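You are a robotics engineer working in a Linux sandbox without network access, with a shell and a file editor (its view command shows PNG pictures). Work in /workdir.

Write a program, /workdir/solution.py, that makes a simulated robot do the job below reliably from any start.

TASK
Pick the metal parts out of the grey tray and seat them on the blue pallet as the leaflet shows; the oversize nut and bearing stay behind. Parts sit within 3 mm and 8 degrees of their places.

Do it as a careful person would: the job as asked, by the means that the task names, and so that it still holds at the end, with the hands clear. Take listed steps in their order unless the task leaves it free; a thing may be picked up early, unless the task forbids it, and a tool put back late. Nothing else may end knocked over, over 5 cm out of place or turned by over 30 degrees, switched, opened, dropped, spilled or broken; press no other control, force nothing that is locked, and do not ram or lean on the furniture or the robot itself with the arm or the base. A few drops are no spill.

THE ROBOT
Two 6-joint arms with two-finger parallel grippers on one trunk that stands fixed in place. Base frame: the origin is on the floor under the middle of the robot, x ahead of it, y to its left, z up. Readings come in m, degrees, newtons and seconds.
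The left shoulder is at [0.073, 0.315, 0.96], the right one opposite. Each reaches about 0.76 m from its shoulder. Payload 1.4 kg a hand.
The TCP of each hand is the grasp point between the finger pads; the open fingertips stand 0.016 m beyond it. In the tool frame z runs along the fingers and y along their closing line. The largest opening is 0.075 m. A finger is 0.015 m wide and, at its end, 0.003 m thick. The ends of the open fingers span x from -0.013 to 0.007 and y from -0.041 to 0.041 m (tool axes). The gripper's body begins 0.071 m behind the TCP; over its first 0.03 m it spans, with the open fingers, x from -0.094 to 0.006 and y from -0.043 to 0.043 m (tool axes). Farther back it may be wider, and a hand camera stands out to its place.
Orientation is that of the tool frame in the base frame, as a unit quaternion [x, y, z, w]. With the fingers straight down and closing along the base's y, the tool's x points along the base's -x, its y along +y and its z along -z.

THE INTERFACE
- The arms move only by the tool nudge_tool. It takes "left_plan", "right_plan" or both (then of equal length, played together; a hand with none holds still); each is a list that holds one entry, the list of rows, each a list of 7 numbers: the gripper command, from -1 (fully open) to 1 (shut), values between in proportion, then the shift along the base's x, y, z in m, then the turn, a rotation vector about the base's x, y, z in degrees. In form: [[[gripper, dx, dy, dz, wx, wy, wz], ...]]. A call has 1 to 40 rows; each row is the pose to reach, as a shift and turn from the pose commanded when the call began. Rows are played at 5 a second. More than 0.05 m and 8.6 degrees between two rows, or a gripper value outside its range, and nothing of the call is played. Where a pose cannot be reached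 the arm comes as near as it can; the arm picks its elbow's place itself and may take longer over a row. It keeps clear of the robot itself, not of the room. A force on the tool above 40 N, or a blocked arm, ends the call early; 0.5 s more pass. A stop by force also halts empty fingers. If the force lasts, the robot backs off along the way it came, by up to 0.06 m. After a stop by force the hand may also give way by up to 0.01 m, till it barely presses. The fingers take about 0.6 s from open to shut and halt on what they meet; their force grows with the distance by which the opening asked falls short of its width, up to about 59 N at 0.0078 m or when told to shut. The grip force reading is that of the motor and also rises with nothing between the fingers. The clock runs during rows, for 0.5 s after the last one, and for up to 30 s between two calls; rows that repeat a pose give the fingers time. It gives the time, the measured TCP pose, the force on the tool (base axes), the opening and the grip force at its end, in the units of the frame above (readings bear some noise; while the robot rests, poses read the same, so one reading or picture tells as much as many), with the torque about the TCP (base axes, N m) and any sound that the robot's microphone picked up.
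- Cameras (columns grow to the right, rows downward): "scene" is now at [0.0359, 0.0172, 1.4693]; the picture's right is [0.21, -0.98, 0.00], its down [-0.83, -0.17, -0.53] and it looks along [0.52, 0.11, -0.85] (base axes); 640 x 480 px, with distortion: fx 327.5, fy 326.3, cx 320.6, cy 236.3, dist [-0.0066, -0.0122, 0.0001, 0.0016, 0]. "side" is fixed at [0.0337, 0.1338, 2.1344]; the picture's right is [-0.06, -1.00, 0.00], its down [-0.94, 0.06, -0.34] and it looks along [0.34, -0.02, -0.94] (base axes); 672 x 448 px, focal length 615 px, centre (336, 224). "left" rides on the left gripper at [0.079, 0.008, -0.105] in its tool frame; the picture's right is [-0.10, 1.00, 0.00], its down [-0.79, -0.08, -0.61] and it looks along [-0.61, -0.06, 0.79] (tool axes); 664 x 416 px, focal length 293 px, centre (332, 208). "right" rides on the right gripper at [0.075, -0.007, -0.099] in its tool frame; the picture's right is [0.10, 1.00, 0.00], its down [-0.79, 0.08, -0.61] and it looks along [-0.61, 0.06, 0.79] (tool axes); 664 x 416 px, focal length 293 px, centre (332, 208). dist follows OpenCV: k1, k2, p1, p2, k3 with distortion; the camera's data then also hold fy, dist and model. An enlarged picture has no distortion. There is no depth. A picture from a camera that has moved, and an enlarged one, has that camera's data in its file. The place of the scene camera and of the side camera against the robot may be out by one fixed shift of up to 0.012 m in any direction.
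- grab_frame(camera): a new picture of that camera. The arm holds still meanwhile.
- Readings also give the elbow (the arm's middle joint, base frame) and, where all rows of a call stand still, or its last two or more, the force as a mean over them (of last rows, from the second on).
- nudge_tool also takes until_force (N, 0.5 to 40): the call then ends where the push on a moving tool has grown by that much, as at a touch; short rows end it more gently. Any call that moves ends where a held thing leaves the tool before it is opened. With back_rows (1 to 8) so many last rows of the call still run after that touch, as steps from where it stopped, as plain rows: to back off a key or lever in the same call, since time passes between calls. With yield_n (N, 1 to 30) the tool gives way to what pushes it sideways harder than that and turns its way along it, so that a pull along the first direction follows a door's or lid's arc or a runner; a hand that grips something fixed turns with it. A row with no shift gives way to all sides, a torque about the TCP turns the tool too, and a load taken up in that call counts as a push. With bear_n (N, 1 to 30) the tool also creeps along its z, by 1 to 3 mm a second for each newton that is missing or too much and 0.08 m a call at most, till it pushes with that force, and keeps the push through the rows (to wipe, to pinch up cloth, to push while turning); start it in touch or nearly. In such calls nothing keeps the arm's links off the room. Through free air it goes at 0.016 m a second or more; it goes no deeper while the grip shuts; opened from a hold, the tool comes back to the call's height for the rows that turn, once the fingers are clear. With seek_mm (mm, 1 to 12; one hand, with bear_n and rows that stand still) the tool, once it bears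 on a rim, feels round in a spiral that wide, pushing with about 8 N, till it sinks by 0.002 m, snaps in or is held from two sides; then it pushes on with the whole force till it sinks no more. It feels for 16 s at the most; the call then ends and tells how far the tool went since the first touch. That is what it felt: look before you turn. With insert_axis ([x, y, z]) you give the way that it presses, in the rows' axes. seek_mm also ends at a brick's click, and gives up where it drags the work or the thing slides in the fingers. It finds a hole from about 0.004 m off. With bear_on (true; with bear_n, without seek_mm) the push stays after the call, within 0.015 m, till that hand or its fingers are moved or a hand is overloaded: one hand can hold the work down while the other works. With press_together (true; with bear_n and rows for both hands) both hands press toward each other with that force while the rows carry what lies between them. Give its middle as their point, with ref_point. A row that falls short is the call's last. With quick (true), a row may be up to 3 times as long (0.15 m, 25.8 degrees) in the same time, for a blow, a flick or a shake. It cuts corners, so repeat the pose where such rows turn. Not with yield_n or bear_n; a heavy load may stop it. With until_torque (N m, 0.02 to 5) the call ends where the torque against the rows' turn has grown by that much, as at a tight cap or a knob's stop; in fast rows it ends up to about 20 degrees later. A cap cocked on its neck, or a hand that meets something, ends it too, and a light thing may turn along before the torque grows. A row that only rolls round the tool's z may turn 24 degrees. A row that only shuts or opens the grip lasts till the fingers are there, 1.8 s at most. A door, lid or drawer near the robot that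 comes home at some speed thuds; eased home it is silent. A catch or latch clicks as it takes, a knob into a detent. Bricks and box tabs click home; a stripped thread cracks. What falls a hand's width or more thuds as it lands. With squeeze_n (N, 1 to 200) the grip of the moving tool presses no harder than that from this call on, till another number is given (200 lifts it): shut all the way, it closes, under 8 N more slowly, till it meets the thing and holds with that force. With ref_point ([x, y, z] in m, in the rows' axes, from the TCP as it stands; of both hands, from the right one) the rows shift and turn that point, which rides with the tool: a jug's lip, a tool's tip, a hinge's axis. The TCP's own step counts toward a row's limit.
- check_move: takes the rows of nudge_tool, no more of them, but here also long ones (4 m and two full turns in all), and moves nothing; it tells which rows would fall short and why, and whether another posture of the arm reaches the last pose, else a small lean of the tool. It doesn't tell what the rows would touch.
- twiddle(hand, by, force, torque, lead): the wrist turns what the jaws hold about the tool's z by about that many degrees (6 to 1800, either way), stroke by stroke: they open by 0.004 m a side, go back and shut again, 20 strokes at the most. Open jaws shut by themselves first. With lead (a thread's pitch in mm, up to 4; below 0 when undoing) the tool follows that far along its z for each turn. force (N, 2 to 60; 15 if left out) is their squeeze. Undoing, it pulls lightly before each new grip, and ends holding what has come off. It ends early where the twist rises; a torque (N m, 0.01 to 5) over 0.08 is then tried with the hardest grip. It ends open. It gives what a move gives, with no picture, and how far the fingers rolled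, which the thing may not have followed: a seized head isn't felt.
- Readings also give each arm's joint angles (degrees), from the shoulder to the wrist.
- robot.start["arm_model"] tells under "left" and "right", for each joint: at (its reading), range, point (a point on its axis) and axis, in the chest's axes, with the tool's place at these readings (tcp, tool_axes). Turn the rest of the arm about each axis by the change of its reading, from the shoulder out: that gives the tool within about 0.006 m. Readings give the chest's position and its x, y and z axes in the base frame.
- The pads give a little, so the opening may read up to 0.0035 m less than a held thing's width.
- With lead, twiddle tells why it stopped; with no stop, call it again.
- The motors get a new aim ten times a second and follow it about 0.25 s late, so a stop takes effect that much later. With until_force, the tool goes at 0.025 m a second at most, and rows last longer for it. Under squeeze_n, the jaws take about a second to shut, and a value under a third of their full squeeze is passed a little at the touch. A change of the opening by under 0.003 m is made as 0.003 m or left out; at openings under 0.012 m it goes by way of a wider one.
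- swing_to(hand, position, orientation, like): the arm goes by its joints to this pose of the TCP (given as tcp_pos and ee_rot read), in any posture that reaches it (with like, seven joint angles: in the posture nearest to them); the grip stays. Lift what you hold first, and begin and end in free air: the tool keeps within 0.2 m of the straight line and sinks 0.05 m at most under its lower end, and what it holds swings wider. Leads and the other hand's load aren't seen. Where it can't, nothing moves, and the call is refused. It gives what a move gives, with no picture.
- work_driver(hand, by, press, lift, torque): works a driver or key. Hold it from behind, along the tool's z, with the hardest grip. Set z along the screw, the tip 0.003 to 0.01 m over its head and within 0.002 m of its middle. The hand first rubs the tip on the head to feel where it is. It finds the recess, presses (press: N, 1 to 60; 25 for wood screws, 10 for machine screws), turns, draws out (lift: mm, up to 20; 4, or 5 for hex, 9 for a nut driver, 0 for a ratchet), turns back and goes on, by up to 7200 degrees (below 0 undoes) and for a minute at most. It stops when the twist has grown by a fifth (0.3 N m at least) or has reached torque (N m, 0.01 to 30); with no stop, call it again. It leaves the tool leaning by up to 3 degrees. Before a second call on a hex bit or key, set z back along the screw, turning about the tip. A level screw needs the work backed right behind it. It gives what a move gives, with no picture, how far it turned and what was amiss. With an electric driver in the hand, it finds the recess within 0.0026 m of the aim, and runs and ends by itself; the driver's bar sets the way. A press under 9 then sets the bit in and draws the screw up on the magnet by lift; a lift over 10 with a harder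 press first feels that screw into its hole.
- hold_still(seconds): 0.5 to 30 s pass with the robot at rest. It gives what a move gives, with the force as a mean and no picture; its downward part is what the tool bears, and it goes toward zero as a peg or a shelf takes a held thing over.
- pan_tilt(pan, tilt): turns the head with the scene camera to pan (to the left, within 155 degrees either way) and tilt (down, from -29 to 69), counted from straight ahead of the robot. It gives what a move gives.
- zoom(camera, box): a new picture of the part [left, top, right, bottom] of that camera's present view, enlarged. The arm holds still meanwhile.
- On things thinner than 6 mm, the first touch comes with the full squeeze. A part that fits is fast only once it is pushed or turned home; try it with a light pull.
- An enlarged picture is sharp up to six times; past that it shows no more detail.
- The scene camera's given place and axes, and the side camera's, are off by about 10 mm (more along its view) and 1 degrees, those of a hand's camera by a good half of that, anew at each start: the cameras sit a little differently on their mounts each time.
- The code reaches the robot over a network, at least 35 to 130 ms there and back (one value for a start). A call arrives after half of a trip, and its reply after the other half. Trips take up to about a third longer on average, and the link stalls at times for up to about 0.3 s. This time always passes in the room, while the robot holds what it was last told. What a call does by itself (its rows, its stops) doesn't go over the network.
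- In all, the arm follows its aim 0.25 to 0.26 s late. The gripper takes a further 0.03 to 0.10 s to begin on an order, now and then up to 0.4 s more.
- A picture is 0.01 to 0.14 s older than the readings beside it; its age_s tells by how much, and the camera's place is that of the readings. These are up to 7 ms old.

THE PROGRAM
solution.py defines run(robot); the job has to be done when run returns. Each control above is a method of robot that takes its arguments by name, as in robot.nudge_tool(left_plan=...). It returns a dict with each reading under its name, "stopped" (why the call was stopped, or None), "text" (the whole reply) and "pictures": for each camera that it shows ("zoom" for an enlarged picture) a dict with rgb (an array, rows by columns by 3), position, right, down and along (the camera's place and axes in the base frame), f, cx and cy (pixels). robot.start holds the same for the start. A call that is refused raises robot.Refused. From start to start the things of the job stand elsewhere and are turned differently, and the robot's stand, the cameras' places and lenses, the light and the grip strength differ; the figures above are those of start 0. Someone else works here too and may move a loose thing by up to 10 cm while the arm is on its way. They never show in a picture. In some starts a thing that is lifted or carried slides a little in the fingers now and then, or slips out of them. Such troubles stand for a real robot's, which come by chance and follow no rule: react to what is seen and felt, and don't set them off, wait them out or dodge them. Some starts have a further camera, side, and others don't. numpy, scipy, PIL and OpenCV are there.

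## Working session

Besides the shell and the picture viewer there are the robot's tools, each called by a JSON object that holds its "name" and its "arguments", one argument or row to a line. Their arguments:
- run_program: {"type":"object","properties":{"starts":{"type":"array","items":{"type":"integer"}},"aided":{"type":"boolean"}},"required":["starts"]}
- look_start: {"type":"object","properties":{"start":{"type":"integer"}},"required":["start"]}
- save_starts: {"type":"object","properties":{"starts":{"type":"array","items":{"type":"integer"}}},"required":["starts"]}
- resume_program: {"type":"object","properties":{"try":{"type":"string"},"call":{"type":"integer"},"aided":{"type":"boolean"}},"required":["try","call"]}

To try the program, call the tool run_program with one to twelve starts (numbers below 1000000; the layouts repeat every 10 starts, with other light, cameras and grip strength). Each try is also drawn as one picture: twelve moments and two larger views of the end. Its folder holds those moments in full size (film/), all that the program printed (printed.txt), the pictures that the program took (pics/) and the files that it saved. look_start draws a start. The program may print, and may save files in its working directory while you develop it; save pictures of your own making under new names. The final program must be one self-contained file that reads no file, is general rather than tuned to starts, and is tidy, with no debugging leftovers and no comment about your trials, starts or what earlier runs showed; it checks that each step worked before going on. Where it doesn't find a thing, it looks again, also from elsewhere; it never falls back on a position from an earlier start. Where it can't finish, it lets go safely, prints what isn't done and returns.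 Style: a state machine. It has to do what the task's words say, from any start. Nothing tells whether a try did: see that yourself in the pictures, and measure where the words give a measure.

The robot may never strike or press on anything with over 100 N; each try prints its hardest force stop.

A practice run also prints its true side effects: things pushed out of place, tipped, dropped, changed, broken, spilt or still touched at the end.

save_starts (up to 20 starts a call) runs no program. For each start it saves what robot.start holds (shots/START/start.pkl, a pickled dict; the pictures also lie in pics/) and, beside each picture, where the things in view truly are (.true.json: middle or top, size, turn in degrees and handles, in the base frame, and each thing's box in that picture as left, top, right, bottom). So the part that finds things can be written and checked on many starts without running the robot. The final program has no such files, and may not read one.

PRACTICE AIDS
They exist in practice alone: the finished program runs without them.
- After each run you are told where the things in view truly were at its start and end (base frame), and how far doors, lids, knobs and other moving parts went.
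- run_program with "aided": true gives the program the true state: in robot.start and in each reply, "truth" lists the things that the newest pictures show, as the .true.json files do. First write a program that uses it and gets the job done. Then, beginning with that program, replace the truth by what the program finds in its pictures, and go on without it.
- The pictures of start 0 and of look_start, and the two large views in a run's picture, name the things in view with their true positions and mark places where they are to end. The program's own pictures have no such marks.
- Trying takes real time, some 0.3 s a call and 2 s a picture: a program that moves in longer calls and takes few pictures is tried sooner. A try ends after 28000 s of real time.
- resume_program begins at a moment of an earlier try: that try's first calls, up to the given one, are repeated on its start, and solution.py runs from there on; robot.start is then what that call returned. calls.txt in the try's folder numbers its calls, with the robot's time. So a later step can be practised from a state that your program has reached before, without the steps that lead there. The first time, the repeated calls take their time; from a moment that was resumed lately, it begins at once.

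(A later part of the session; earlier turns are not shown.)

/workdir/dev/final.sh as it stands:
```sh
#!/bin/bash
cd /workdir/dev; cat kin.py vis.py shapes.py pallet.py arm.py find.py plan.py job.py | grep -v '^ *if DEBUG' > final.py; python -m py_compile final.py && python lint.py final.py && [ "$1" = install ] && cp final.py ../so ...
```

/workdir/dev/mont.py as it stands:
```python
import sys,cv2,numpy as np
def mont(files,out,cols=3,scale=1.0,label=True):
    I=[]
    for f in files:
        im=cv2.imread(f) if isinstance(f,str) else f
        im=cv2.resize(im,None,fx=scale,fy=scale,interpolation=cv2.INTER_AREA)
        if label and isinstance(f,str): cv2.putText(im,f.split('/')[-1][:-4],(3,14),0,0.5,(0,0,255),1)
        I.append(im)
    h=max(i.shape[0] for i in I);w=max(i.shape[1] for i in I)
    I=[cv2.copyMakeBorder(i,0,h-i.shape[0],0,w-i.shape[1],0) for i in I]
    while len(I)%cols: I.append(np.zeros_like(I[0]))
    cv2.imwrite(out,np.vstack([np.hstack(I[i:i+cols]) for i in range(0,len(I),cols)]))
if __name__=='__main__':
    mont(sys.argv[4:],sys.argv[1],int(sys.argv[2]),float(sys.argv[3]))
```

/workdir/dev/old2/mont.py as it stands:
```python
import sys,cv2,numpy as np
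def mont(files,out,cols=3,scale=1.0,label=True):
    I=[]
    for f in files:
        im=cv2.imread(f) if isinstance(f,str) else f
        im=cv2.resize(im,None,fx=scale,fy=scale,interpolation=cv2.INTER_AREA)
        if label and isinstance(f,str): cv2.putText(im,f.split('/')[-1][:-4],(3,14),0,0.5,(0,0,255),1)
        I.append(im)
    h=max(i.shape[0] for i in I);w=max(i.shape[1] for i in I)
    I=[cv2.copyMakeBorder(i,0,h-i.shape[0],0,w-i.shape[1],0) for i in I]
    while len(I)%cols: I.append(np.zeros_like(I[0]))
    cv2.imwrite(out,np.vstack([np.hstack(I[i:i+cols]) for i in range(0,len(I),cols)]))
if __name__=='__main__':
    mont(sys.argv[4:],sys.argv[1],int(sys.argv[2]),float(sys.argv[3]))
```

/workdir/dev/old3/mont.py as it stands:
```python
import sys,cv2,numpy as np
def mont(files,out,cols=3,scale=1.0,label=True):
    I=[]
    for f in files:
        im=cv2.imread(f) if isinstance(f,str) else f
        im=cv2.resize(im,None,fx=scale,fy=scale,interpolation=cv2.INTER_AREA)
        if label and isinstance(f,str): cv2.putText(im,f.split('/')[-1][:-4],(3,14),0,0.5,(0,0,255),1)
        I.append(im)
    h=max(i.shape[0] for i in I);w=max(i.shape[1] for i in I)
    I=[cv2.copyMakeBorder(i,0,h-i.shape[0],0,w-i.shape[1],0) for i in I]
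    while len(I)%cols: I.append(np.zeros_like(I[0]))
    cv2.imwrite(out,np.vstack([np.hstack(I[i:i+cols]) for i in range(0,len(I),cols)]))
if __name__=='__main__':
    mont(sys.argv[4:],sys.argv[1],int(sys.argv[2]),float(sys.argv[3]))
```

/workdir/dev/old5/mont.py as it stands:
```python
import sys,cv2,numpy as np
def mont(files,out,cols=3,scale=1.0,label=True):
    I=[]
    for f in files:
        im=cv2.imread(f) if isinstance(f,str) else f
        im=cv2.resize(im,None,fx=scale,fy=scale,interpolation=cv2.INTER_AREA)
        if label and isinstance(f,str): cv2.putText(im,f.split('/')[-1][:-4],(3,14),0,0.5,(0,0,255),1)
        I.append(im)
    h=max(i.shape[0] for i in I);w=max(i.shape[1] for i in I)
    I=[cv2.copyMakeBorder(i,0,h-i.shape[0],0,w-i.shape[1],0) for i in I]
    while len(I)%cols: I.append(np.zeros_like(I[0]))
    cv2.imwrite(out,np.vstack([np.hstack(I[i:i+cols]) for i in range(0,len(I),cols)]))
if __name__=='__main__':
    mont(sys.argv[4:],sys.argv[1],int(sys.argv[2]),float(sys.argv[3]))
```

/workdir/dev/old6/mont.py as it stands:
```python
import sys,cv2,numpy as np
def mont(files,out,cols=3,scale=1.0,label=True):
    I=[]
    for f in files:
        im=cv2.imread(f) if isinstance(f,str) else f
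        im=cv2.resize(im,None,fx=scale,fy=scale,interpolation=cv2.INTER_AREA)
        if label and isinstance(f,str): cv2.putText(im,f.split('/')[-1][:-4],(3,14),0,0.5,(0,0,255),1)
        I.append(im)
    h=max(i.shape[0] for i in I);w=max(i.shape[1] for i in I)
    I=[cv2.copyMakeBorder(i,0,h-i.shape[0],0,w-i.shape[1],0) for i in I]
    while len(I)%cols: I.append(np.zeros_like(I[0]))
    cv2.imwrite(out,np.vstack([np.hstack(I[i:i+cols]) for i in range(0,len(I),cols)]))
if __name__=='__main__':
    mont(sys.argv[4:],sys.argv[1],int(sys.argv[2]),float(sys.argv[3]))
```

```bash
cd /workdir/dev; export OMP_NUM_THREADS=1; cat pics.py; ls ../*057_start195* -d; D=$(ls -d ../*/057_start195 ../057_start195 2>/dev/null | head -1); echo $D; ls $D; sed -n 205,225p $D/calls.txt | cut -c1-160; grep -n "by pallet" $D/printed.txt | head; cat plan.py
```

```text
# pics.py run lo hi : picture files of these calls
import sys,glob
def files(run):
    d='/workdir/runs/'+run; calls=[l.split() for l in open(d+'/calls.txt') if l[0].isdigit()]
    F=sorted((f for f in glob.glob(d+'/pics/*.png') if '/000_' not in f),key=lambda f:int(f.split('/')[-1].split('_')[0]))
    C=[int(c[0]) for c in calls if c[3] in('zoom','grab_frame')]; assert len(C)==len(F),(len(C),len(F)); return dict(zip(C,F))
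if __name__=='__main__': print(*[f for c,f in files(sys.argv[1]).items() if int(sys.argv[2])<=c<=int(sys.argv[3])])
../runs/057_start195
calls.txt
film
film.png
log.txt
n0029_pallet_.jpg
n0031_pallet_.jpg
n0033_pallet_.jpg
n0035_pallet_.jpg
n0037_pallet_.jpg
n0040_pallet_.jpg
n0045_pallet_.jpg
n0047_pallet_.jpg
n0050_pallet_.jpg
n0052_pallet_.jpg
n0055_pallet_.jpg
n0057_pallet_.jpg
n0060_pallet_.jpg
n0063_pallet_.jpg
n0070_pallet_.jpg
n0071_take_screw.jpg
n0078_pallet_.jpg
n0092_pallet_.jpg
n0093_take_screw.jpg
n0111_sits_screw.jpg
n0112_sits_screw.jpg
n0114_pallet_.jpg
n0119_pallet_.jpg
n0124_pallet_.jpg
n0131_pallet_.jpg
n0136_pallet_.jpg
n0145_pallet_.jpg
n0146_take_screw.jpg
n0154_pallet_.jpg
n0166_sits_screw.jpg
n0168_pallet_.jpg
n0169_take_screw.jpg
n0176_held_screw.jpg
n0177_pallet_.jpg
n0179_held_screw.jpg
n0180_pallet_.jpg
n0191_sits_screw.jpg
n0193_pallet_.jpg
n0198_pallet_.jpg
n0203_pallet_.jpg
n0209_pallet_.jpg
n0214_pallet_.jpg
n0225_sits_screw.jpg
n0227_pallet_.jpg
n0233_pallet_.jpg
n0238_pallet_.jpg
n0245_pallet_.jpg
n0251_pallet_.jpg
n0260_sits_screw.jpg
n0262_pallet_.jpg
n0267_pallet_.jpg
n0272_pallet_.jpg
n0279_pallet_.jpg
n0285_pallet_.jpg
n0294_sits_screw.jpg
n0296_pallet_.jpg
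n0303_pallet_.jpg
n0308_pallet_.jpg
n0317_pallet_.jpg
n0324_pallet_.jpg
n0334_sits_screw.jpg
n0337_pallet_.jpg
n0345_pallet_.jpg
n0350_pallet_.jpg
n0356_pallet_.jpg
n0363_pallet_.jpg
n0372_sits_screw.jpg
n0375_pallet_.jpg
n0376_take_bush.jpg
n0383_held_bush.jpg
n0384_pallet_.jpg
n0386_held_bush.jpg
n0387_pallet_.jpg
n0402_sits_screw.jpg
n0404_pallet_.jpg
n0405_take_bush.jpg
n0412_pallet_.jpg
n0424_sits_screw.jpg
n0426_pallet_.jpg
n0427_take_bush.jpg
n0433_held_bush.jpg
n0434_pallet_.jpg
n0436_held_bush.jpg
n0437_pallet_.jpg
n0447_sits_screw.jpg
n0450_pallet_.jpg
n0451_take_collar.jpg
n0461_held_collar.jpg
n0462_pallet_.jpg
n0464_held_collar.jpg
n0465_pallet_.jpg
n0477_sits_screw.jpg
n0481_pallet_.jpg
n0482_take_collar.jpg
n0489_held_collar.jpg
n0490_pallet_.jpg
n0492_held_collar.jpg
n0493_pallet_.jpg
n0507_sits_screw.jpg
n0509_pallet_.jpg
n0510_take_pulley.jpg
n0523_sits_screw.jpg
n0525_pallet_.jpg
n0526_take_pulley.jpg
n0533_pallet_.jpg
n0545_sits_screw.jpg
n0547_pallet_.jpg
n0548_take_pulley.jpg
n0554_held_pulley.jpg
n0555_pallet_.jpg
n0557_held_pulley.jpg
n0558_pallet_.jpg
n0569_sits_screw.jpg
n0571_pallet_.jpg
n0572_take_bearing.jpg
n0579_pallet_.jpg
n0592_sits_screw.jpg
n0594_pallet_.jpg
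n0595_take_bearing.jpg
n0601_held_bearing.jpg
n0602_pallet_.jpg
n0604_held_bearing.jpg
n0605_pallet_.jpg
n0619_sits_screw.jpg
n0623_sits_screw.jpg
n0627_sits_screw.jpg
n0629_pallet_.jpg
n0630_take_nut.jpg
n0637_pallet_.jpg
n0649_sits_screw.jpg
n0651_pallet_.jpg
n0652_take_nut.jpg
n0658_held_nut.jpg
n0659_pallet_.jpg
n0661_held_nut.jpg
n0662_pallet_.jpg
n0673_sits_screw.jpg
n0677_sits_screw.jpg
n0682_sits_screw.jpg
n0686_sits_screw.jpg
n0688_pallet_.jpg
n0689_take_nut.jpg
n0696_pallet_.jpg
n0708_sits_screw.jpg
n0710_pallet_.jpg
n0711_take_nut.jpg
n0717_held_nut.jpg
n0718_pallet_.jpg
n0720_held_nut.jpg
n0721_pallet_.jpg
n0733_sits_screw.jpg
n0736_pallet_.jpg
n0737_take_key.jpg
n0744_held_key.jpg
n0745_pallet_.jpg
n0747_held_key.jpg
n0748_pallet_.jpg
n0759_sits_screw.jpg
n0761_pallet_.jpg
n0762_take_key.jpg
n0769_pallet_.jpg
n0782_sits_screw.jpg
n0784_pallet_.jpg
n0785_take_key.jpg
n0796_held_key.jpg
n0797_pallet_.jpg
n0799_held_key.jpg
n0800_pallet_.jpg
n0812_sits_screw.jpg
n0816_sits_screw.jpg
n0818_pallet_.jpg
n0823_pallet_.jpg
n0828_pallet_.jpg
n0834_pallet_.jpg
n0839_pallet_.jpg
n0847_sits_screw.jpg
n0849_pallet_.jpg
n0854_pallet_.jpg
n0859_pallet_.jpg
n0864_pallet_.jpg
n0870_pallet_.jpg
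n0880_sits_screw.jpg
n0882_pallet_.jpg
n0887_pallet_.jpg
n0892_pallet_.jpg
n0898_pallet_.jpg
n0905_pallet_.jpg
n0914_sits_screw.jpg
pics
printed.txt
rec.pkl
solution.py
205 382.0 s zoom
206 386.7 s nudge_tool
207 387.5 s swing_to
208 395.0 s nudge_tool
209 395.0 s grab_frame
210 396.3 s grab_frame
211 402.9 s nudge_tool
212 403.6 s swing_to
213 406.7 s nudge_tool
214 406.8 s grab_frame
215 407.6 s grab_frame
216 407.8 s zoom
217 408.0 s zoom
218 408.2 s zoom
219 408.4 s zoom
220 411.7 s nudge_tool
221 412.5 s swing_to
222 412.6 s zoom
223 414.3 s grab_frame
224 414.4 s zoom
225 414.6 s zoom

# ---------------------------------------------------------------- room for the hands

SAG = 18 * MM  # how far a moving tool may hang below its way


def hand_points(arm, opening):
    """Points on the fingers, the gripper's body and the camera, in the tool's frame."""
    points = []
    for z in np.array([16, 10, 3, -5, -13, -21, -30, -40, -54]) * MM:
        xs = np.linspace(finger_back(z), 0.007, int((0.007 - finger_back(z)) / 0.011) + 2)
        points.append(grid(xs, np.outer([-1, 1], opening / 2 + np.array([0, finger_thickness(z)])).ravel(), [z]))
    body = grid(np.linspace(-0.094, 0.006, 8), np.linspace(-0.052, 0.052, 8), [-0.065])
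    wall = body[(np.abs(body[:, 0] + 0.044) > 0.049) | (np.abs(body[:, 1]) > 0.051)]
    lens = arm.mount[:3, 3]
    points += [body, *(wall - back * Z for back in (0.03, 0.065, 0.11)),
               apply(arm.mount, grid(*[[-0.014, 0, 0.014]] * 2, [0.002, -0.026])),
               np.linspace(lens, [0, lens[1], -0.12], 6)[1:]]
    return np.vstack(points)


class Relief:
    """The heights of all that stands on the table, widened by several margins."""

    CELL, CORNER, SHAPE = 2 * MM, np.array([0.0, -0.8]), (450, 800)
    MARGINS = np.array([2, 4, 6, 10, 14, 24, 44]) * MM

    def __init__(self, scene, without=()):
        table, pallet, tray, whole = scene.table.height, scene.pallet, scene.tray, scene.head.whole
        self.places = np.dstack(np.indices(self.SHAPE)) * self.CELL + self.CORNER
        pixels = whole.pixels(np.dstack([self.places, np.full(self.SHAPE, table)])).astype(np.float32)
        self.bare, tall, top = (cv2.remap(mask.astype(np.uint8), pixels, None, cv2.INTER_NEAREST)
                                for mask in (scene.bare, scene.tall, whole.silhouette(scene.outline)))
        self.inland = cv2.distanceTransform(top, cv2.DIST_L2, 3) * self.CELL
        self.heights = (table + 0.3 * tall).astype(np.float32)
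        self.paint(tray.outline(Tray.OUTER), tray.frame[2, 3])
        self.paint(tray.outline(Tray.FOAM), scene.foam.height, 1)
        self.paint(apply(pallet.frame, pallet.box), scene.deck.height)
        for seat in pallet.seats:
            if seat.pin and seat not in without:
                radius, height = seat.pin
                self.paint(apply(pallet.frame, seat.middle + circle(radius, 12)[0]), scene.deck.height + height)
        for middle, radius in scene.lumps:
            if all(length(part.middle - middle) > 0.025 for part in scene.parts):
                self.paint(middle + circle(radius, 12)[0], middle[2] + 0.02)
        for part in scene.parts + pallet.seated():
            if part not in without:
                for piece in sorted(apply(part.frame, np.array(part.kind.shape.pieces)), key=lambda p: p[:, 2].max()):
                    self.paint(piece, piece[:, 2].max())
        self.widened = np.dstack([cv2.dilate(self.heights, disc(margin / self.CELL)) for margin in self.MARGINS])

    def paint(self, points, height, bare=0):
        outline = cv2.convexHull(np.round((points[:, :2] - self.CORNER)[:, ::-1] / self.CELL * 8).astype(np.int32))
        cv2.fillConvexPoly(self.heights, outline, float(height), cv2.LINE_8, 3)
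        cv2.fillConvexPoly(self.bare, outline, bare, cv2.LINE_8, 3)

    def cells(self, places):
        cells = np.clip((places[..., :2] - self.CORNER) / self.CELL + 0.5, 0, np.array(self.SHAPE) - 1).astype(int)
        return cells[..., 0], cells[..., 1]

    def clearance(self, tools, points, landing=False):
        """The margin that points of the tool keep in each pose; when landing, the fingertips need it only sideways."""
        places = apply(tools.astype(np.float32), points)
        above = np.clip((0.01 - points[:, 2:]) / 0.03, 0 if landing else 1, 1) * self.MARGINS
        clear = (self.widened[self.cells(places)] + above.astype(np.float32) < places[..., 2:]).all(-2)
        return np.r_[0, self.MARGINS][clear.sum(-1)]


def perch(arm, q, height):
    """Readings that raise the tool from these to a height: nearly straight up if the arm can, else by its shoulder."""
    tool = arm.tool(q)
    inward = unit((shoulder(arm.hand) - tool[:3, 3]) * [1, 1, 0])
    tools = pose(shift=np.outer([0, 0.01, 0.02, 0.035, 0.05], inward)) @ raised(tool, max(0, height - tool[2, 3]))
    leaning_back = q - np.outer(np.arange(60) * DEG, [0, 1, 0, 0, 0, 0])
    lifted = leaning_back[np.argmax(arm.tool(leaning_back)[:, 2, 3] >= height)]
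    return next((straight for straight in arm.solve(tools) if not np.isnan(straight[0])), lifted)


def route(arm, relief, goal, points, wanted):
    """The stops of the lowest way to these readings that keeps the tool's points clear, and how much room it lacks."""
    lowest, routes = arm.tool(np.array([arm.q, goal]))[:, 2, 3].min(), []
    for rise in (0, 0.02, 0.04, 0.06, 0.085, 0.11, 0.14, 0.18, 0.24):
        stops = [arm.q, *(perch(arm, end, lowest + rise) for end in (arm.q, goal)), goal]
        way = np.concatenate([np.linspace(a, b, int(np.abs(b - a).max() / 0.03) + 2) for a, b in zip(stops, stops[1:])])
        tools = arm.tool(way)
        places = apply(tools, points[[0, -1]])
        away = np.minimum(length((places - places[0])[..., :2]).max(1), length((places - places[-1])[..., :2]).max(1))
        need = np.minimum(wanted, 0.5 * away)
        room = relief.clearance(raised(tools, -np.minimum(SAG, 0.3 * away)), points)
        lack = np.maximum(1 - (room + 1e-4) / (need + 1e-4), 0.6 * cramped(arm.hand, way, -0.015) * (away > 0.02)).max()
        stops = [b for a, b in zip(stops, stops[1:]) if np.abs(b - a).max() > 0.3 * DEG]
        routes.append((rise + 100 * lack ** 2, stops, lack))
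    return min(routes, key=lambda entry: entry[0])[1:]


def viewpoints(arm, relief, place, count, wall=0 * X, seed=0):
    """Readings from which the hand's camera sees a place: first from high above it, then as unlike as can be.

    wall: the direction from the place to a wall beside it, over which the camera had better not look.
    """
    dice = np.random.default_rng(seed)
    heading = math.atan2(*(place - shoulder(arm.hand))[1::-1])
    bounds = np.array([(-1.9, 1.9), (-0.3, 0.3), (-0.5, 0.5), (0.2, 0.4), (-0.35, 0.35), (-0.5, -0.1)])
    yaw, pitch, roll, far, across, below = dice.uniform(*bounds.T, (1500, 6)).T
    turn = about(Z, heading) @ about(-Y, pitch + 0.2) @ about(X, roll) @ about(Z, yaw) @ DOWN @ arm.mount[:3, :3]
    sight = (turn @ unit(np.c_[across, below, 1 + 0 * far])[..., None])[..., 0]
    tools = pose(turn, place - far[:, None] * sight) @ inv(arm.mount)
    qs = arm.solve(tools, 0.08)
    fine = ~np.isnan(qs[:, 0]) & (sight[:, 2] < -0.6) & (tools[:, 2, 3] < place[2] + 0.25)
    fine &= (qs[:, 0] > -0.7) & (tools[:, 1, 3] * SIDE[arm.hand] < 0.2)
    fine[fine] = relief.clearance(raised(tools[fine], -0.03), hand_points(arm, FULL_OPENING)) > 0.04
    qs, steepness = qs[fine], -sight[fine, 2] + tools[fine, 2, 3] - (sight[fine] @ wall < 0)
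    chosen = [np.argmin(np.abs(qs[:, 5]) + np.abs(qs[:, 4] - math.pi / 2) - 8 * steepness)] if len(qs) else []
    while 0 < len(chosen) < count:
        chosen.append(length((qs[:, None] - qs[chosen]) * [1.5, 1.5, 1.5, 1, 1, 0.5]).min(1).argmax())
    return list(qs[chosen])


# ---------------------------------------------------------------- choosing grips and places

PAD = np.array([-0.0005, 0.0, 0.011])  # where the pads bear, in the tool's frame
GAP, LIFT = 6 * MM, 0.026  # the room on each side of a part for the open fingers, and the straight rise from a grip
PUSH = 7 * MM  # how far below a touch the tool is commanded, so that the soft joints press
PITCHES, FAR_PITCHES, ROUGH_PITCHES = (0, 12, 22, 32), (38, 44, 50), (0, -17, 17, -33, 33, -46, 46)
RELAY, DEAD_END = 3.0, 40.0  # the cost of laying a part down on its way, and of a way that leads nowhere


class Grip:
    """The tool's pose in a part's frame, the width between the pads, and a cost for being less sure than the best.

    A rough grip only serves to lay the part down in a better way.
    """

    def __init__(self, frame, width, cost=0.0, rough=False, gap=GAP):
        self.frame, self.width, self.cost, self.rough = frame, width, cost, rough
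        self.opening = min(width + 2 * gap, FULL_OPENING)

    def holds(self, opening):
        return (0.45 * self.width if self.rough else self.width - 4 * MM) < opening < self.width + 2.5 * MM


def grips(kind, gap=GAP):
    """The ways to take a part: the pads on its axis, the tool pitched about their closing line.

    The far pitches bring the hand's camera near the ground, so they are kept for what lies beyond the others' reach.
    """
    pitches = PITCHES + ((40, 45, 50, 55, 65, 78, 90, 102, 115, 128) if kind.name == "screw" else ())
    costs = {side * pitch: 2.0 * (-48 < side * pitch < -35) for pitch in pitches for side in (-1, 1)}
    costs.update({pitch: (pitch - 28) / 3 for pitch in FAR_PITCHES if kind.name != "screw"})
    ends = np.array([[0.007, 0, TIP[2]], [finger_back(TIP[2]), 0, TIP[2]]]) - PAD
    for rank_, (turn, width, tip_height) in enumerate(kind.holds):
        for pitch, cost in sorted(costs.items()):
            axes = tool_turn(0, pitch * DEG)
            tips, side = ends @ axes.T, np.sign(pitch)
            back = max(0, (side * tips[:, 0]).max() + 2 * MM - width * MM / 2) if abs(pitch) > 35 else 0
            pad = np.array([-side * back, 0, tip_height * MM - tips[:, 2].min()])
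            yield Grip(pose(rot(turn * DEG * Z)) @ pose(axes, pad - axes @ PAD), width * MM,
                       cost + 3.0 * rank_ + 6.0 * (gap < GAP), gap=gap)


def rough_grips(part):
    """The ways to take a part just as it lies: over its middle or a little beside it, closing along one of its axes."""
    hull = apply(part.frame, part.kind.shape.hull)
    pad = np.r_[part.middle[:2], max(part.middle[2], hull[:, 2].min() + 9 * MM)]
    for rank_, line in enumerate(part.frame[:3, :3].T):
        if abs(line[2]) < 0.2:
            across = unit(np.cross(Z, line))
            lengthwise = abs(across @ part.frame[:3, 0 if part.kind.name == "key" else 2]) > 0.9
            aside = across * (6 * MM if lengthwise and np.ptp(hull @ across) > 20 * MM else 3.5 * MM)
            for turn, pitch, gap, side in itertools.product((-90, 90), ROUGH_PITCHES, (GAP, GAP / 2), (0, -1, 1)):
                axes = tool_turn(math.atan2(line[1], line[0]) + turn * DEG, pitch * DEG)
                yield Grip(inv(part.frame) @ pose(axes, pad + side * aside - axes @ PAD),
                           np.ptp(hull @ axes[:, 1]), bool(rank_) + 8.0 * (gap < GAP) + 2.0 * abs(side), True, gap)


class Move:
    """An arm's pose for taking a part or for putting it down, with the part's pose and the cost of all that follows."""

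    def __init__(self, cost=math.inf, arm=None, grip=None, frame=None, seat=None):
        self.cost, self.arm, self.grip, self.frame, self.seat = cost, arm, grip, frame, seat

    @property
    def tool(self):
        return self.frame @ self.grip.frame

    def is_like(self, other):
        return self.arm is other.arm and length(step_between(self.tool, other.tool)[3:]) < 20 * DEG


class Planner:
    """Finds the easiest way to bring one part to its seat: at once, or by way of bare places.

    With dice it varies its choices. With away_from, another part, it only lays the part aside, well away from that one.
    """

    def __init__(self, arms, scene, part, seat, dice=None, away_from=None):
        self.arms, self.scene, self.part, self.seat = arms, scene, part, seat
        self.dice, self.away_from = dice, away_from
        self.relief = Relief(scene, (part, seat))
        self.grips = list(grips(part.kind))

    def strain(self, arm, tools, opening):
        """The effort of bringing the hand down into each of these poses; it is endless without reach or room."""
        q = np.stack([arm.solve(tools, 0.04), arm.solve(raised(tools, LIFT), 0.015)])
        fine, costs = ~np.isnan(q).any((0, 2)), np.full(len(tools), math.inf)
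        q, tools = q[1, fine], tools[fine]
        room = self.relief.clearance(tools, hand_points(arm, opening), landing=True)
        joints = ((q[:, 4] - math.pi / 2) / 1.2) ** 2 + (q[:, 5] / 2.4) ** 4 + 3 * np.maximum(0.8 - q[:, 2], 0)
        costs[fine] = (np.where(room > 0, np.interp(room / MM, [2, 4, 6, 10, 14], [10, 3, 1.2, 0.3, 0]), math.inf)
                       + joints + 6 * (1 + tools[:, 2, 2]))
        return costs

    def blindness(self, arm, tools):
        """A cost for each pose from above which the hand's camera would see little of the pallet."""
        marks = apply(self.scene.pallet.frame, grid(span(0.12, 0.02), span(0.08, 0.02), [0]))
        inside = apply(inv(raised(tools, 0.055) @ arm.mount), marks)
        seen = (np.abs(inside[..., :2]) < inside[..., 2:] * arm.lens.centre / arm.lens.focal).all(-1)
        return np.interp(seen.mean(-1), [0.1, 0.3], [1.5, 0])

    def efforts(self, arm, grip, frames, extra=lambda arm, tools: 0):
        """For each pose of the part, the least effort of holding it there, and the look-alike pose that it takes."""
        turns = self.part.kind.turns
        rises = (frames[:, 2, :3] @ (turns @ grip.frame)[:, :3, :3]).transpose(1, 0, 2)
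        index = np.nonzero((rises[..., 2] < -0.5) & (np.abs(rises[..., 1]) < 0.13))
        costs = np.full(rises.shape[:2], math.inf)
        tools = frames[index[0]] @ (turns @ grip.frame)[index[1]]
        costs[index] = self.strain(arm, tools, grip.opening) + extra(arm, tools)
        if self.dice:
            costs += self.dice.uniform(0, 1.5) + self.dice.uniform(0, 1.0, costs.shape)
        return costs.min(1), frames @ turns[costs.argmin(1)]

    def seating(self, arm, grip):
        seated = self.scene.pallet.frame @ self.seat.frame
        costs, frames = self.efforts(arm, grip, raised(seated, [2 * MM]), self.blindness)
        return Move(costs[0], arm, grip, raised(frames[0], -2 * MM), self.seat)

    def bare_poses(self, tip):
        """Poses of the part at this tip on bare places within reach, and costs for being near the table's edge."""
        kind, relief = self.part.kind, self.relief
        free = cv2.erode(relief.bare, disc(0.02 / relief.CELL)).astype(bool)
        free &= relief.widened[..., 4] < relief.heights + MM
        places = np.dstack([relief.places, relief.heights])[::12, ::12][free[::12, ::12]]
        reaches = np.array([length(places[:, :2] - shoulder(arm.hand)[:2]) for arm in self.arms])
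        places = places[(reaches.min(0) < 0.55) & (reaches.max(0) < 0.8)]
        if self.away_from:
            places = places[length(places - self.away_from.middle) > 0.1]
        yaws = np.arange(0, 360, 20) if tip else np.arange(0, 360 / (kind.sides or 24), 15)
        frames = kind.resting(tip, yaws * DEG, places[:, None]).reshape(-1, 4, 4)
        frames = frames[free[relief.cells(apply(frames, kind.shape.hull[::3]))].all(1)]
        return frames, np.interp(relief.inland[relief.cells(frames[:, :3, 3])], [0.03, 0.09], [3, 0])

    def spots(self):
        """Poses of the part on bare places, and the cost of bringing it from each to its seat."""
        frames, risks = self.bare_poses(self.part.kind.rests[0])
        holds = list(itertools.product(self.arms, self.grips))
        efforts = np.array([self.efforts(arm, grip, frames)[0] + grip.cost for arm, grip in holds])
        held = np.array([self.seating(arm, grip).cost for arm, grip in holds])
        for _ in range(3):
            lying = (efforts + held[:, None]).min(0) + RELAY + risks
            held = np.minimum(held, (efforts + lying).min(1, initial=math.inf))
        return frames, np.minimum(lying, DEAD_END)

    def righting(self, arm, grip):
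        """Where to let go of a roughly held part: so that it settles as it usually rests, or else turned round."""
        for tip in np.array([0, 15, 30, 40, 50, 90, 105, 120, 135, 180]) * DEG:
            frames, risks = self.bare_poses(self.part.kind.rests[0] + tip)
            costs, frames = self.efforts(arm, grip, frames)
            costs = costs + 2 * risks + 2 * RELAY * (frames[:, 2, 3] < self.scene.foam.height - 0.01) + 5 * tip
            costs += (tip > 60 * DEG) * (2 + 2 * frames[:, :3, 2] @ self.part.frame[:3, 2])
            if costs.min(initial=math.inf) < math.inf:
                return Move(costs.min(), arm, grip, frames[costs.argmin()])
        return Move()

    def placing(self, arm, grip, to_seat=True):
        """Where the part goes next when this arm holds it so."""
        if grip.rough:
            return self.righting(arm, grip)
        direct = self.seating(arm, grip) if to_seat and not self.away_from else Move()
        if direct.cost < RELAY + 1 or not len(self.spots[0]):
            return direct
        frames, onward = self.spots
        costs, frames = self.efforts(arm, grip, frames)
        best = (costs + onward).argmin()
        return min(direct, Move(costs[best] + onward[best], arm, grip, frames[best]), key=lambda move: move.cost)

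    def taking(self, rough=False, misses=()):
        """Which arm takes the part, and how; if rough, by the makeshift grips. It shuns ways like those that missed."""
        moves, ways = [], [*rough_grips(self.part), *grips(self.part.kind, GAP / 2)] if rough else self.grips
        for arm, grip in itertools.product(self.arms, ways):
            costs, frames = self.efforts(arm, grip, self.part.frame[None])
            move = Move(costs[0] + grip.cost, arm, grip, frames[0])
            move.cost += 1.5 * sum(move.is_like(miss) for miss in misses)
            moves.append(move)
        best = Move()
        for move in sorted(moves, key=lambda move: move.cost):
            if move.cost < best.cost:
                move.cost += self.placing(move.arm, move.grip).cost
                best = min(best, move, key=lambda move: move.cost)
        return best

    def leeway(self, arm, tool, points):
        """How far to the side of a pose these points of the tool had best pass up or down, to keep off a wall."""
        shifts = np.array([0 * X, *circle(12 * MM, 8)[0]])
        tools = pose(shift=shifts + LIFT * Z) @ tool
        room = self.relief.clearance(tools, points, landing=True) * ~np.isnan(arm.solve(tools, 0.0)[:, 0])
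        return shifts[0 if room[0] > 8 * MM else room.argmax()]

    def best_pull(self):
        """The short way over its ground that brings the part to where it is easiest to grip, or None."""
        part, pulls = self.part, np.vstack([circle(reach, 16)[0] for reach in (0.035, 0.06)])
        costs = np.min([self.efforts(arm, grip, pose(shift=pulls) @ part.frame)[0] + grip.cost
                        for arm in self.arms for grip in [*self.grips, *rough_grips(part)]], 0) + 60 * length(pulls)
        for share in (0.6, 1):
            cells = self.relief.cells(apply(part.frame, part.kind.shape.hull) + share * pulls[:, None])
            clear = (np.abs(self.relief.heights[cells] - part.ground.height) < MM) & (self.relief.inland[cells] > 0.03)
            costs[~clear.all(1)] = math.inf
        return pulls[costs.argmin()] if costs.min() < math.inf else None

    def dragging(self, pull):
        """Which arm presses its shut fingertips down for this pull, and how: on the part, or behind one that rolls."""
        part, hull = self.part, apply(self.part.frame, self.part.kind.shape.hull)
        if part.kind.sides or abs(part.up[2]) > 0.7:
            top = np.r_[part.middle[:2], hull[:, 2].max() - PUSH]
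            places = [(top + offset, 3.0 * offset.any()) for offset in (0 * X, *circle(7 * MM, 6)[0])]
        else:
            backs = np.arange(((part.middle - hull) @ unit(pull)).max() + 5 * MM, 0, -2 * MM)
            places = [(part.middle - back * unit(pull) - 2 * MM * Z, 4.0 * rank_) for rank_, back in enumerate(backs)]
        axes = np.array([tool_turn(yaw, pitch) @ about(X, roll) for yaw, pitch, roll
                         in grid(np.arange(0, 360, 15), span(45, 15), span(20, 20)) * DEG])
        moves = []
        for arm, (place, cost) in itertools.product(self.arms, places):
            tools = pose(axes, place - axes @ (TIP * Z))
            costs = self.strain(arm, tools, 0) + self.strain(arm, pose(shift=pull) @ tools, 0) + cost
            moves.append(Move(costs.min(), arm, Grip(inv(part.frame) @ tools[costs.argmin()], 0), part.frame))
        return min(moves, key=lambda move: move.cost)ls: cannot access '../*057_start195*': No such file or directory
```

```bash
cd /workdir/dev; export OMP_NUM_THREADS=1; grep -n "by pallet" ../runs/057_start195/log.txt | head -12; F=$(python pics.py 057_start195 215 224); echo $F; python mont.py /tmp/m195.png 3 1.0 $F
```

```text
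66:142   by pallet [-167.   103.8   -0. ] [36.9 79.5]
115:222   by pallet [-167.3  103.4   -0. ] [37.3 80.4]
116:222   by pallet [-149.2   45.3   -0. ] [26.6 48.1]
135:257   by pallet [-167.3  103.4   -0. ] [37.2 80.4]
136:257   by pallet [-149.2   44.9   -0. ] [26.9 47.2]
156:291   by pallet [-167.2  103.3   -0. ] [37.1 80.4]
157:291   by pallet [-149.4   45.6   -0. ] [26.9 47.5]
180:330   by pallet [-167.2  103.4   -0. ] [37.2 80.4]
181:330   by pallet [-149.1   44.8   -0. ] [26.9 47.2]
580:844   by pallet [-167.6  102.4   -0. ] [37.6 82.1]
581:844   by pallet [-149.8   44.8   -0. ] [25.4 46.6]
599:876   by pallet [-167.6  102.4   -0. ] [37.6 82.1]
/workdir/runs/057_start195/pics/250_right.png /workdir/runs/057_start195/pics/251_zoom.png /workdir/runs/057_start195/pics/252_zoom.png /workdir/runs/057_start195/pics/253_zoom.png /workdir/runs/057_start195/pics/254_zoom.png /workdir/runs/057_start195/pics/257_zoom.png /workdir/runs/057_start195/pics/258_scene.png /workdir/runs/057_start195/pics/259_zoom.png
```

View /tmp/m195.png

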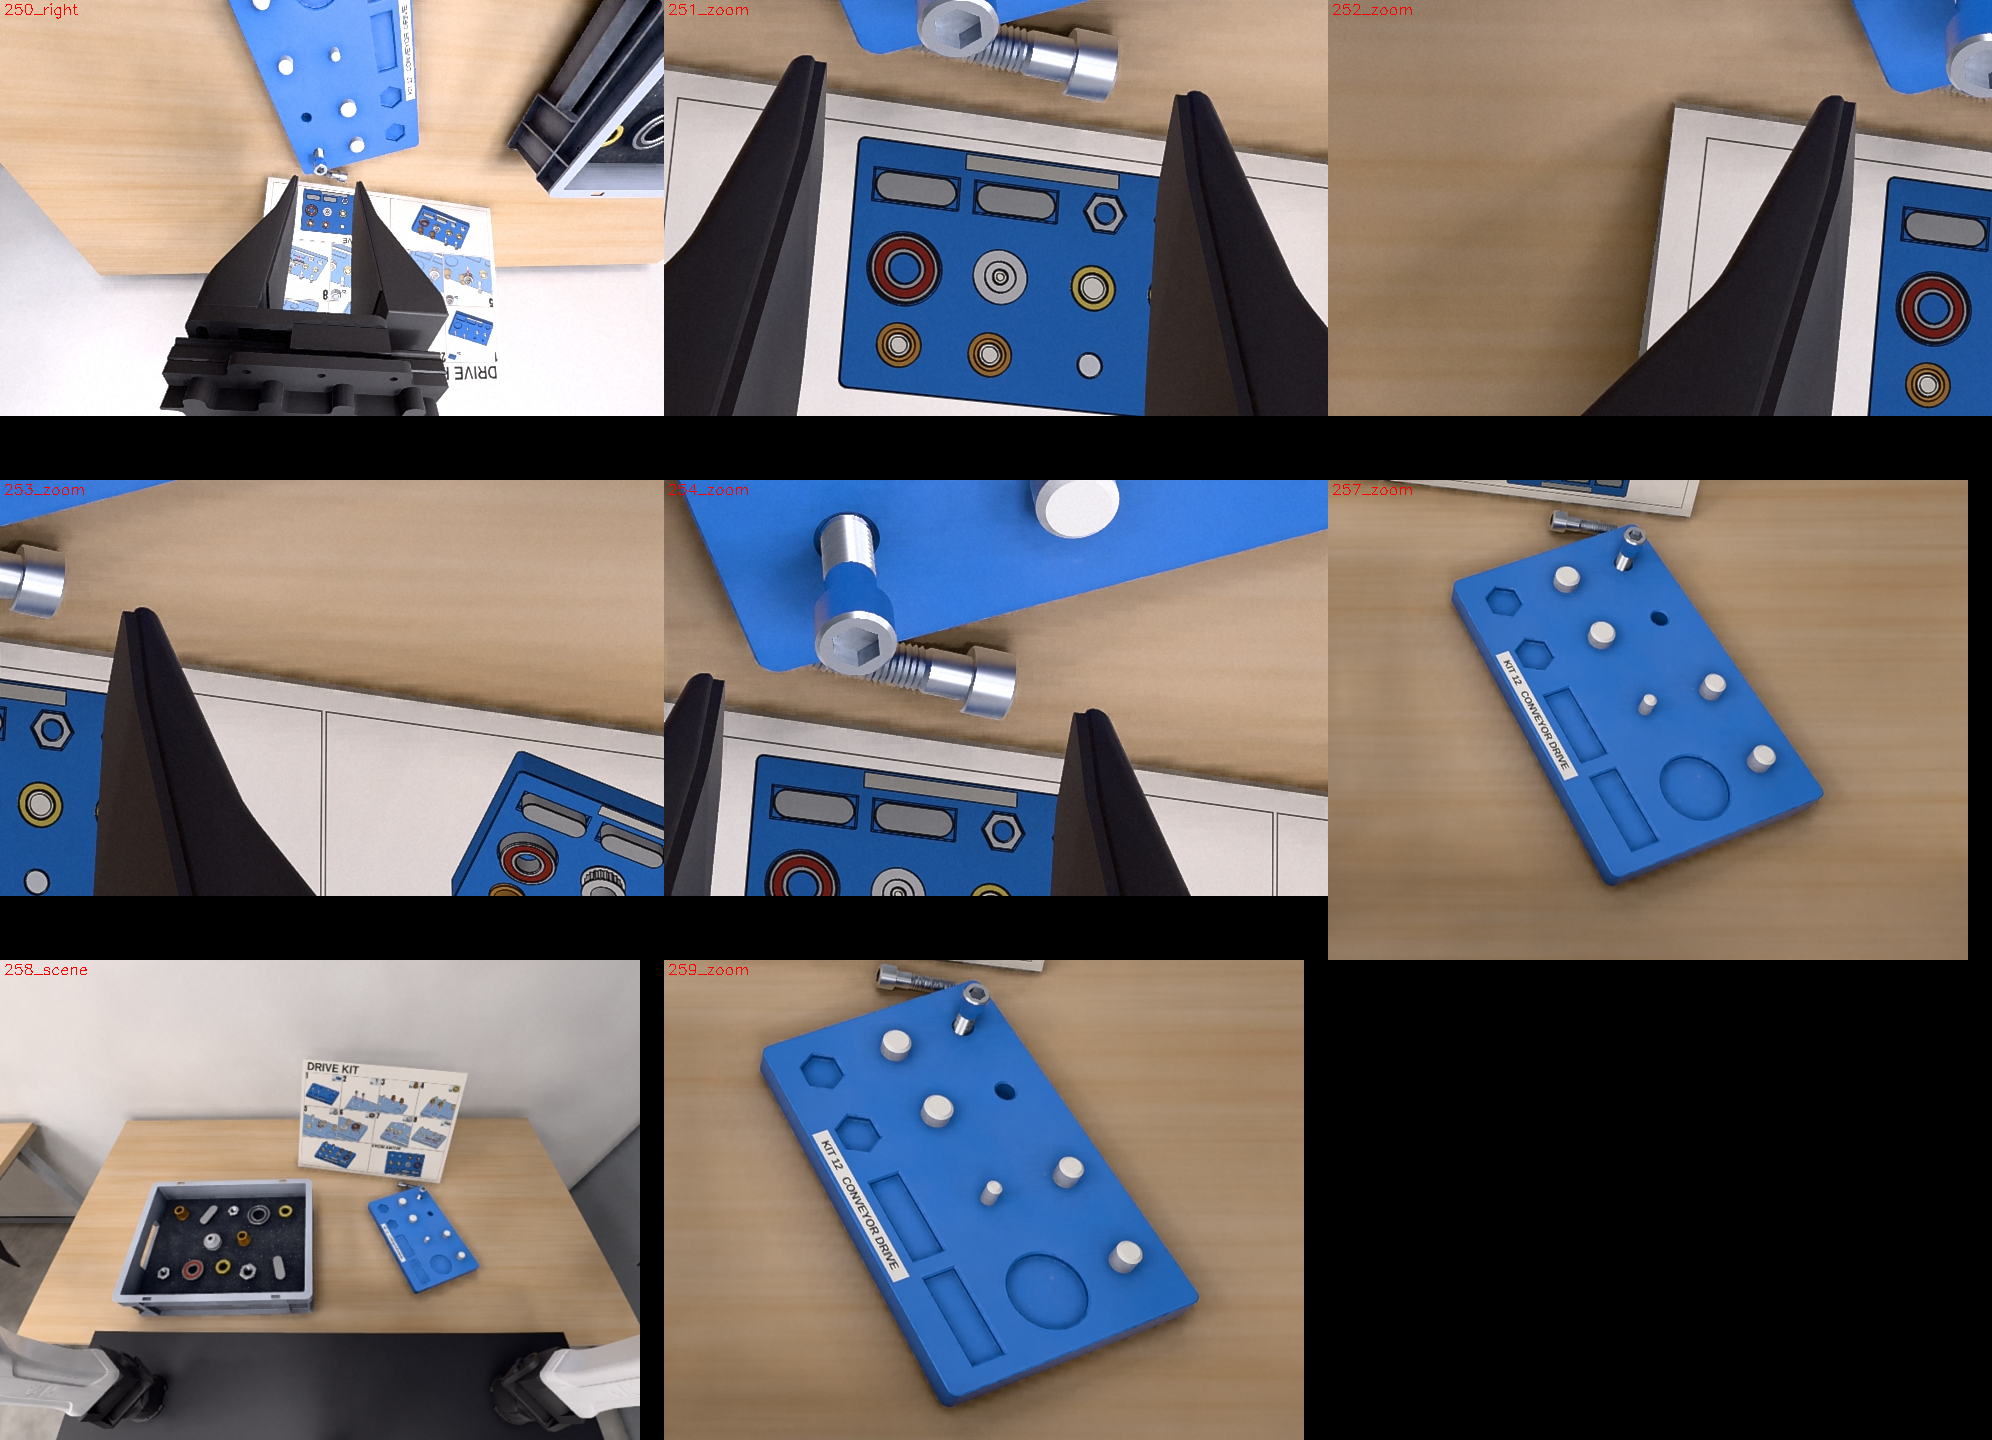

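```bash
cd /workdir/dev; ./final.sh install; cp final.py cand_058.py; awk 'length>120' ../solution.py | wc -l; grep -n -i "debug\|truth\|open(\|trial\|start 0\|earlier" ../solution.py; head -30 ../solution.py; diff <(cat good_054.py) ../solution.py | head -150
```

```text
undefined []
unused []
unused attrs set()
long []
2339 final.py
0
241:        earlier = self.hides
242:        self.hides = lambda points: earlier(points) | test(points)
"""Seats the drive kit's parts from the grey tray on the blue pallet, in the leaflet's order.

A state machine (class Job) surveys the table with the head camera, plans one move, carries it out under the hand
cameras and surveys again. Lengths are in metres and angles in radians; poses are 4 x 4 matrices.
"""
import collections
import functools
import itertools
import math

import cv2
import numpy as np
from scipy.optimize import least_squares
from scipy.spatial.transform import Rotation

# ---------------------------------------------------------------- geometry

MM, DEG = 0.001, math.pi / 180
X, Y, Z = np.eye(3)


def rot(vectors):
    """Rotation matrices of rotation vectors."""
    vectors = np.asarray(vectors, float)
    if vectors.ndim == 1:
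        return cv2.Rodrigues(vectors)[0]
    return Rotation.from_rotvec(vectors.reshape(-1, 3)).as_matrix().reshape(vectors.shape + (3,))


def rotvec(matrix):
663a664
> UNKNOWN = Kind("unknown", 0, Turned([(0, 0), (31, 0), (31, 18), (0, 18)]), rests=[0], sides=2)  # room for any part
1464c1465
<         loose = [part for part in self.parts if part.kind.name != "screw"]
---
>         loose = [part for part in self.parts if part.kind.name not in ("screw", "unknown")]
1543a1545,1563
>     def look_by_pallet(self):
>         """Adds, as an unknown part, what lies or leans against a side of the pallet."""
>         frame, box = self.pallet.frame, self.pallet.box
>         verge = apply(frame, box + np.sign(box) * [0.035, 0.035, 0])
>         hulls = [apply(frame, box), apply(self.tray.frame, self.tray.box), *self.pallet.features()]
>         view = self.head.look(verge)
>         region = view.silhouette(verge) & ~np.any([view.silhouette(hull, 2.5 * MM) for hull in hulls], 0)
>         ground = Ground("verge", lambda _: region & view.silhouette(self.outline), self.not_table)
>         ground.height = self.table.height
>         for patch in self.strays(ground, view):
>             middle, sides, _ = footprint(view, patch, self.table.height + 12 * MM)
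>             place = apply(inv(frame), middle) * [1, 1, 0]
>             axis = np.argmax((np.abs(place) - box.max(0))[:2])
>             place[axis] = math.copysign(max(box[:, axis].max() + 11 * MM, abs(place[axis]) - 8 * MM), place[axis])
>             if sides[0] > 5 * MM and sides[1] < 0.08:
>                 self.parts.append(Part(UNKNOWN, frame @ pose(shift=place - Pallet.HEIGHT * Z), self.table))
>                 self.parts[-1].doubted = True
>                 return
> 
1790c1810,1817
<     def efforts(self, arm, grip, frames):
---
>     def blindness(self, arm, tools):
>         """A cost for each pose from above which the hand's camera would see little of the pallet."""
>         marks = apply(self.scene.pallet.frame, grid(span(0.12, 0.02), span(0.08, 0.02), [0]))
>         inside = apply(inv(raised(tools, 0.055) @ arm.mount), marks)
>         seen = (np.abs(inside[..., :2]) < inside[..., 2:] * arm.lens.centre / arm.lens.focal).all(-1)
>         return np.interp(seen.mean(-1), [0.1, 0.3], [1.5, 0])
> 
>     def efforts(self, arm, grip, frames, extra=lambda arm, tools: 0):
1796c1823,1824
<         costs[index] = self.strain(arm, frames[index[0]] @ (turns @ grip.frame)[index[1]], grip.opening)
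---
>         tools = frames[index[0]] @ (turns @ grip.frame)[index[1]]
>         costs[index] = self.strain(arm, tools, grip.opening) + extra(arm, tools)
1802c1830,1831
<         costs, frames = self.efforts(arm, grip, raised(self.scene.pallet.frame @ self.seat.frame, [2 * MM]))
---
>         seated = self.scene.pallet.frame @ self.seat.frame
>         costs, frames = self.efforts(arm, grip, raised(seated, [2 * MM]), self.blindness)
1998c2027
<         parts = [part for part in self.scene.parts if part.kind is seat.kind]
---
>         parts = [part for part in self.scene.parts if part.kind in (seat.kind, UNKNOWN)]
2063a2093,2094
>         if self.vain_searches:
>             self.scene.look_by_pallet()
2082c2113
<         fit = refit(seen, view, 16 * MM, 10 * DEG, sink=1.2 * MM)
---
>         fit = Fit(seen.frame, 1.0) if part.kind is UNKNOWN else refit(seen, view, 16 * MM, 10 * DEG, sink=1.2 * MM)
2091a2123,2124
>         if part.kind is UNKNOWN:
>             grip.width = max(arm.opening, 12 * MM)
2146c2179
<             offset = self.bearings(arm, [pallet, *pallet.seated()])
---
>             offset = self.bearings(arm, [pallet, *pallet.seated()], least=35 if last else 10)
2250,2251c2283,2287
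<     def bearings(self, arm, things, reaches=(3, 7)):
<         """Corrects an arm by what its camera sees of known things; gives how far off they still seem, or None."""
---
>     def bearings(self, arm, things, reaches=(3, 7), least=100):
>         """Corrects an arm by what its camera sees of known things; gives how far off they still seem, or None.
> 
>         It takes at least that many points on their edges; where few are in sight, nearly all have to be found.
>         """
2257c2293
<             if fit.share > 0.55 and fit.count > 100:
---
>             if fit.count > least and fit.share > np.interp(fit.count, [40, 100], [0.85, 0.55]):
```

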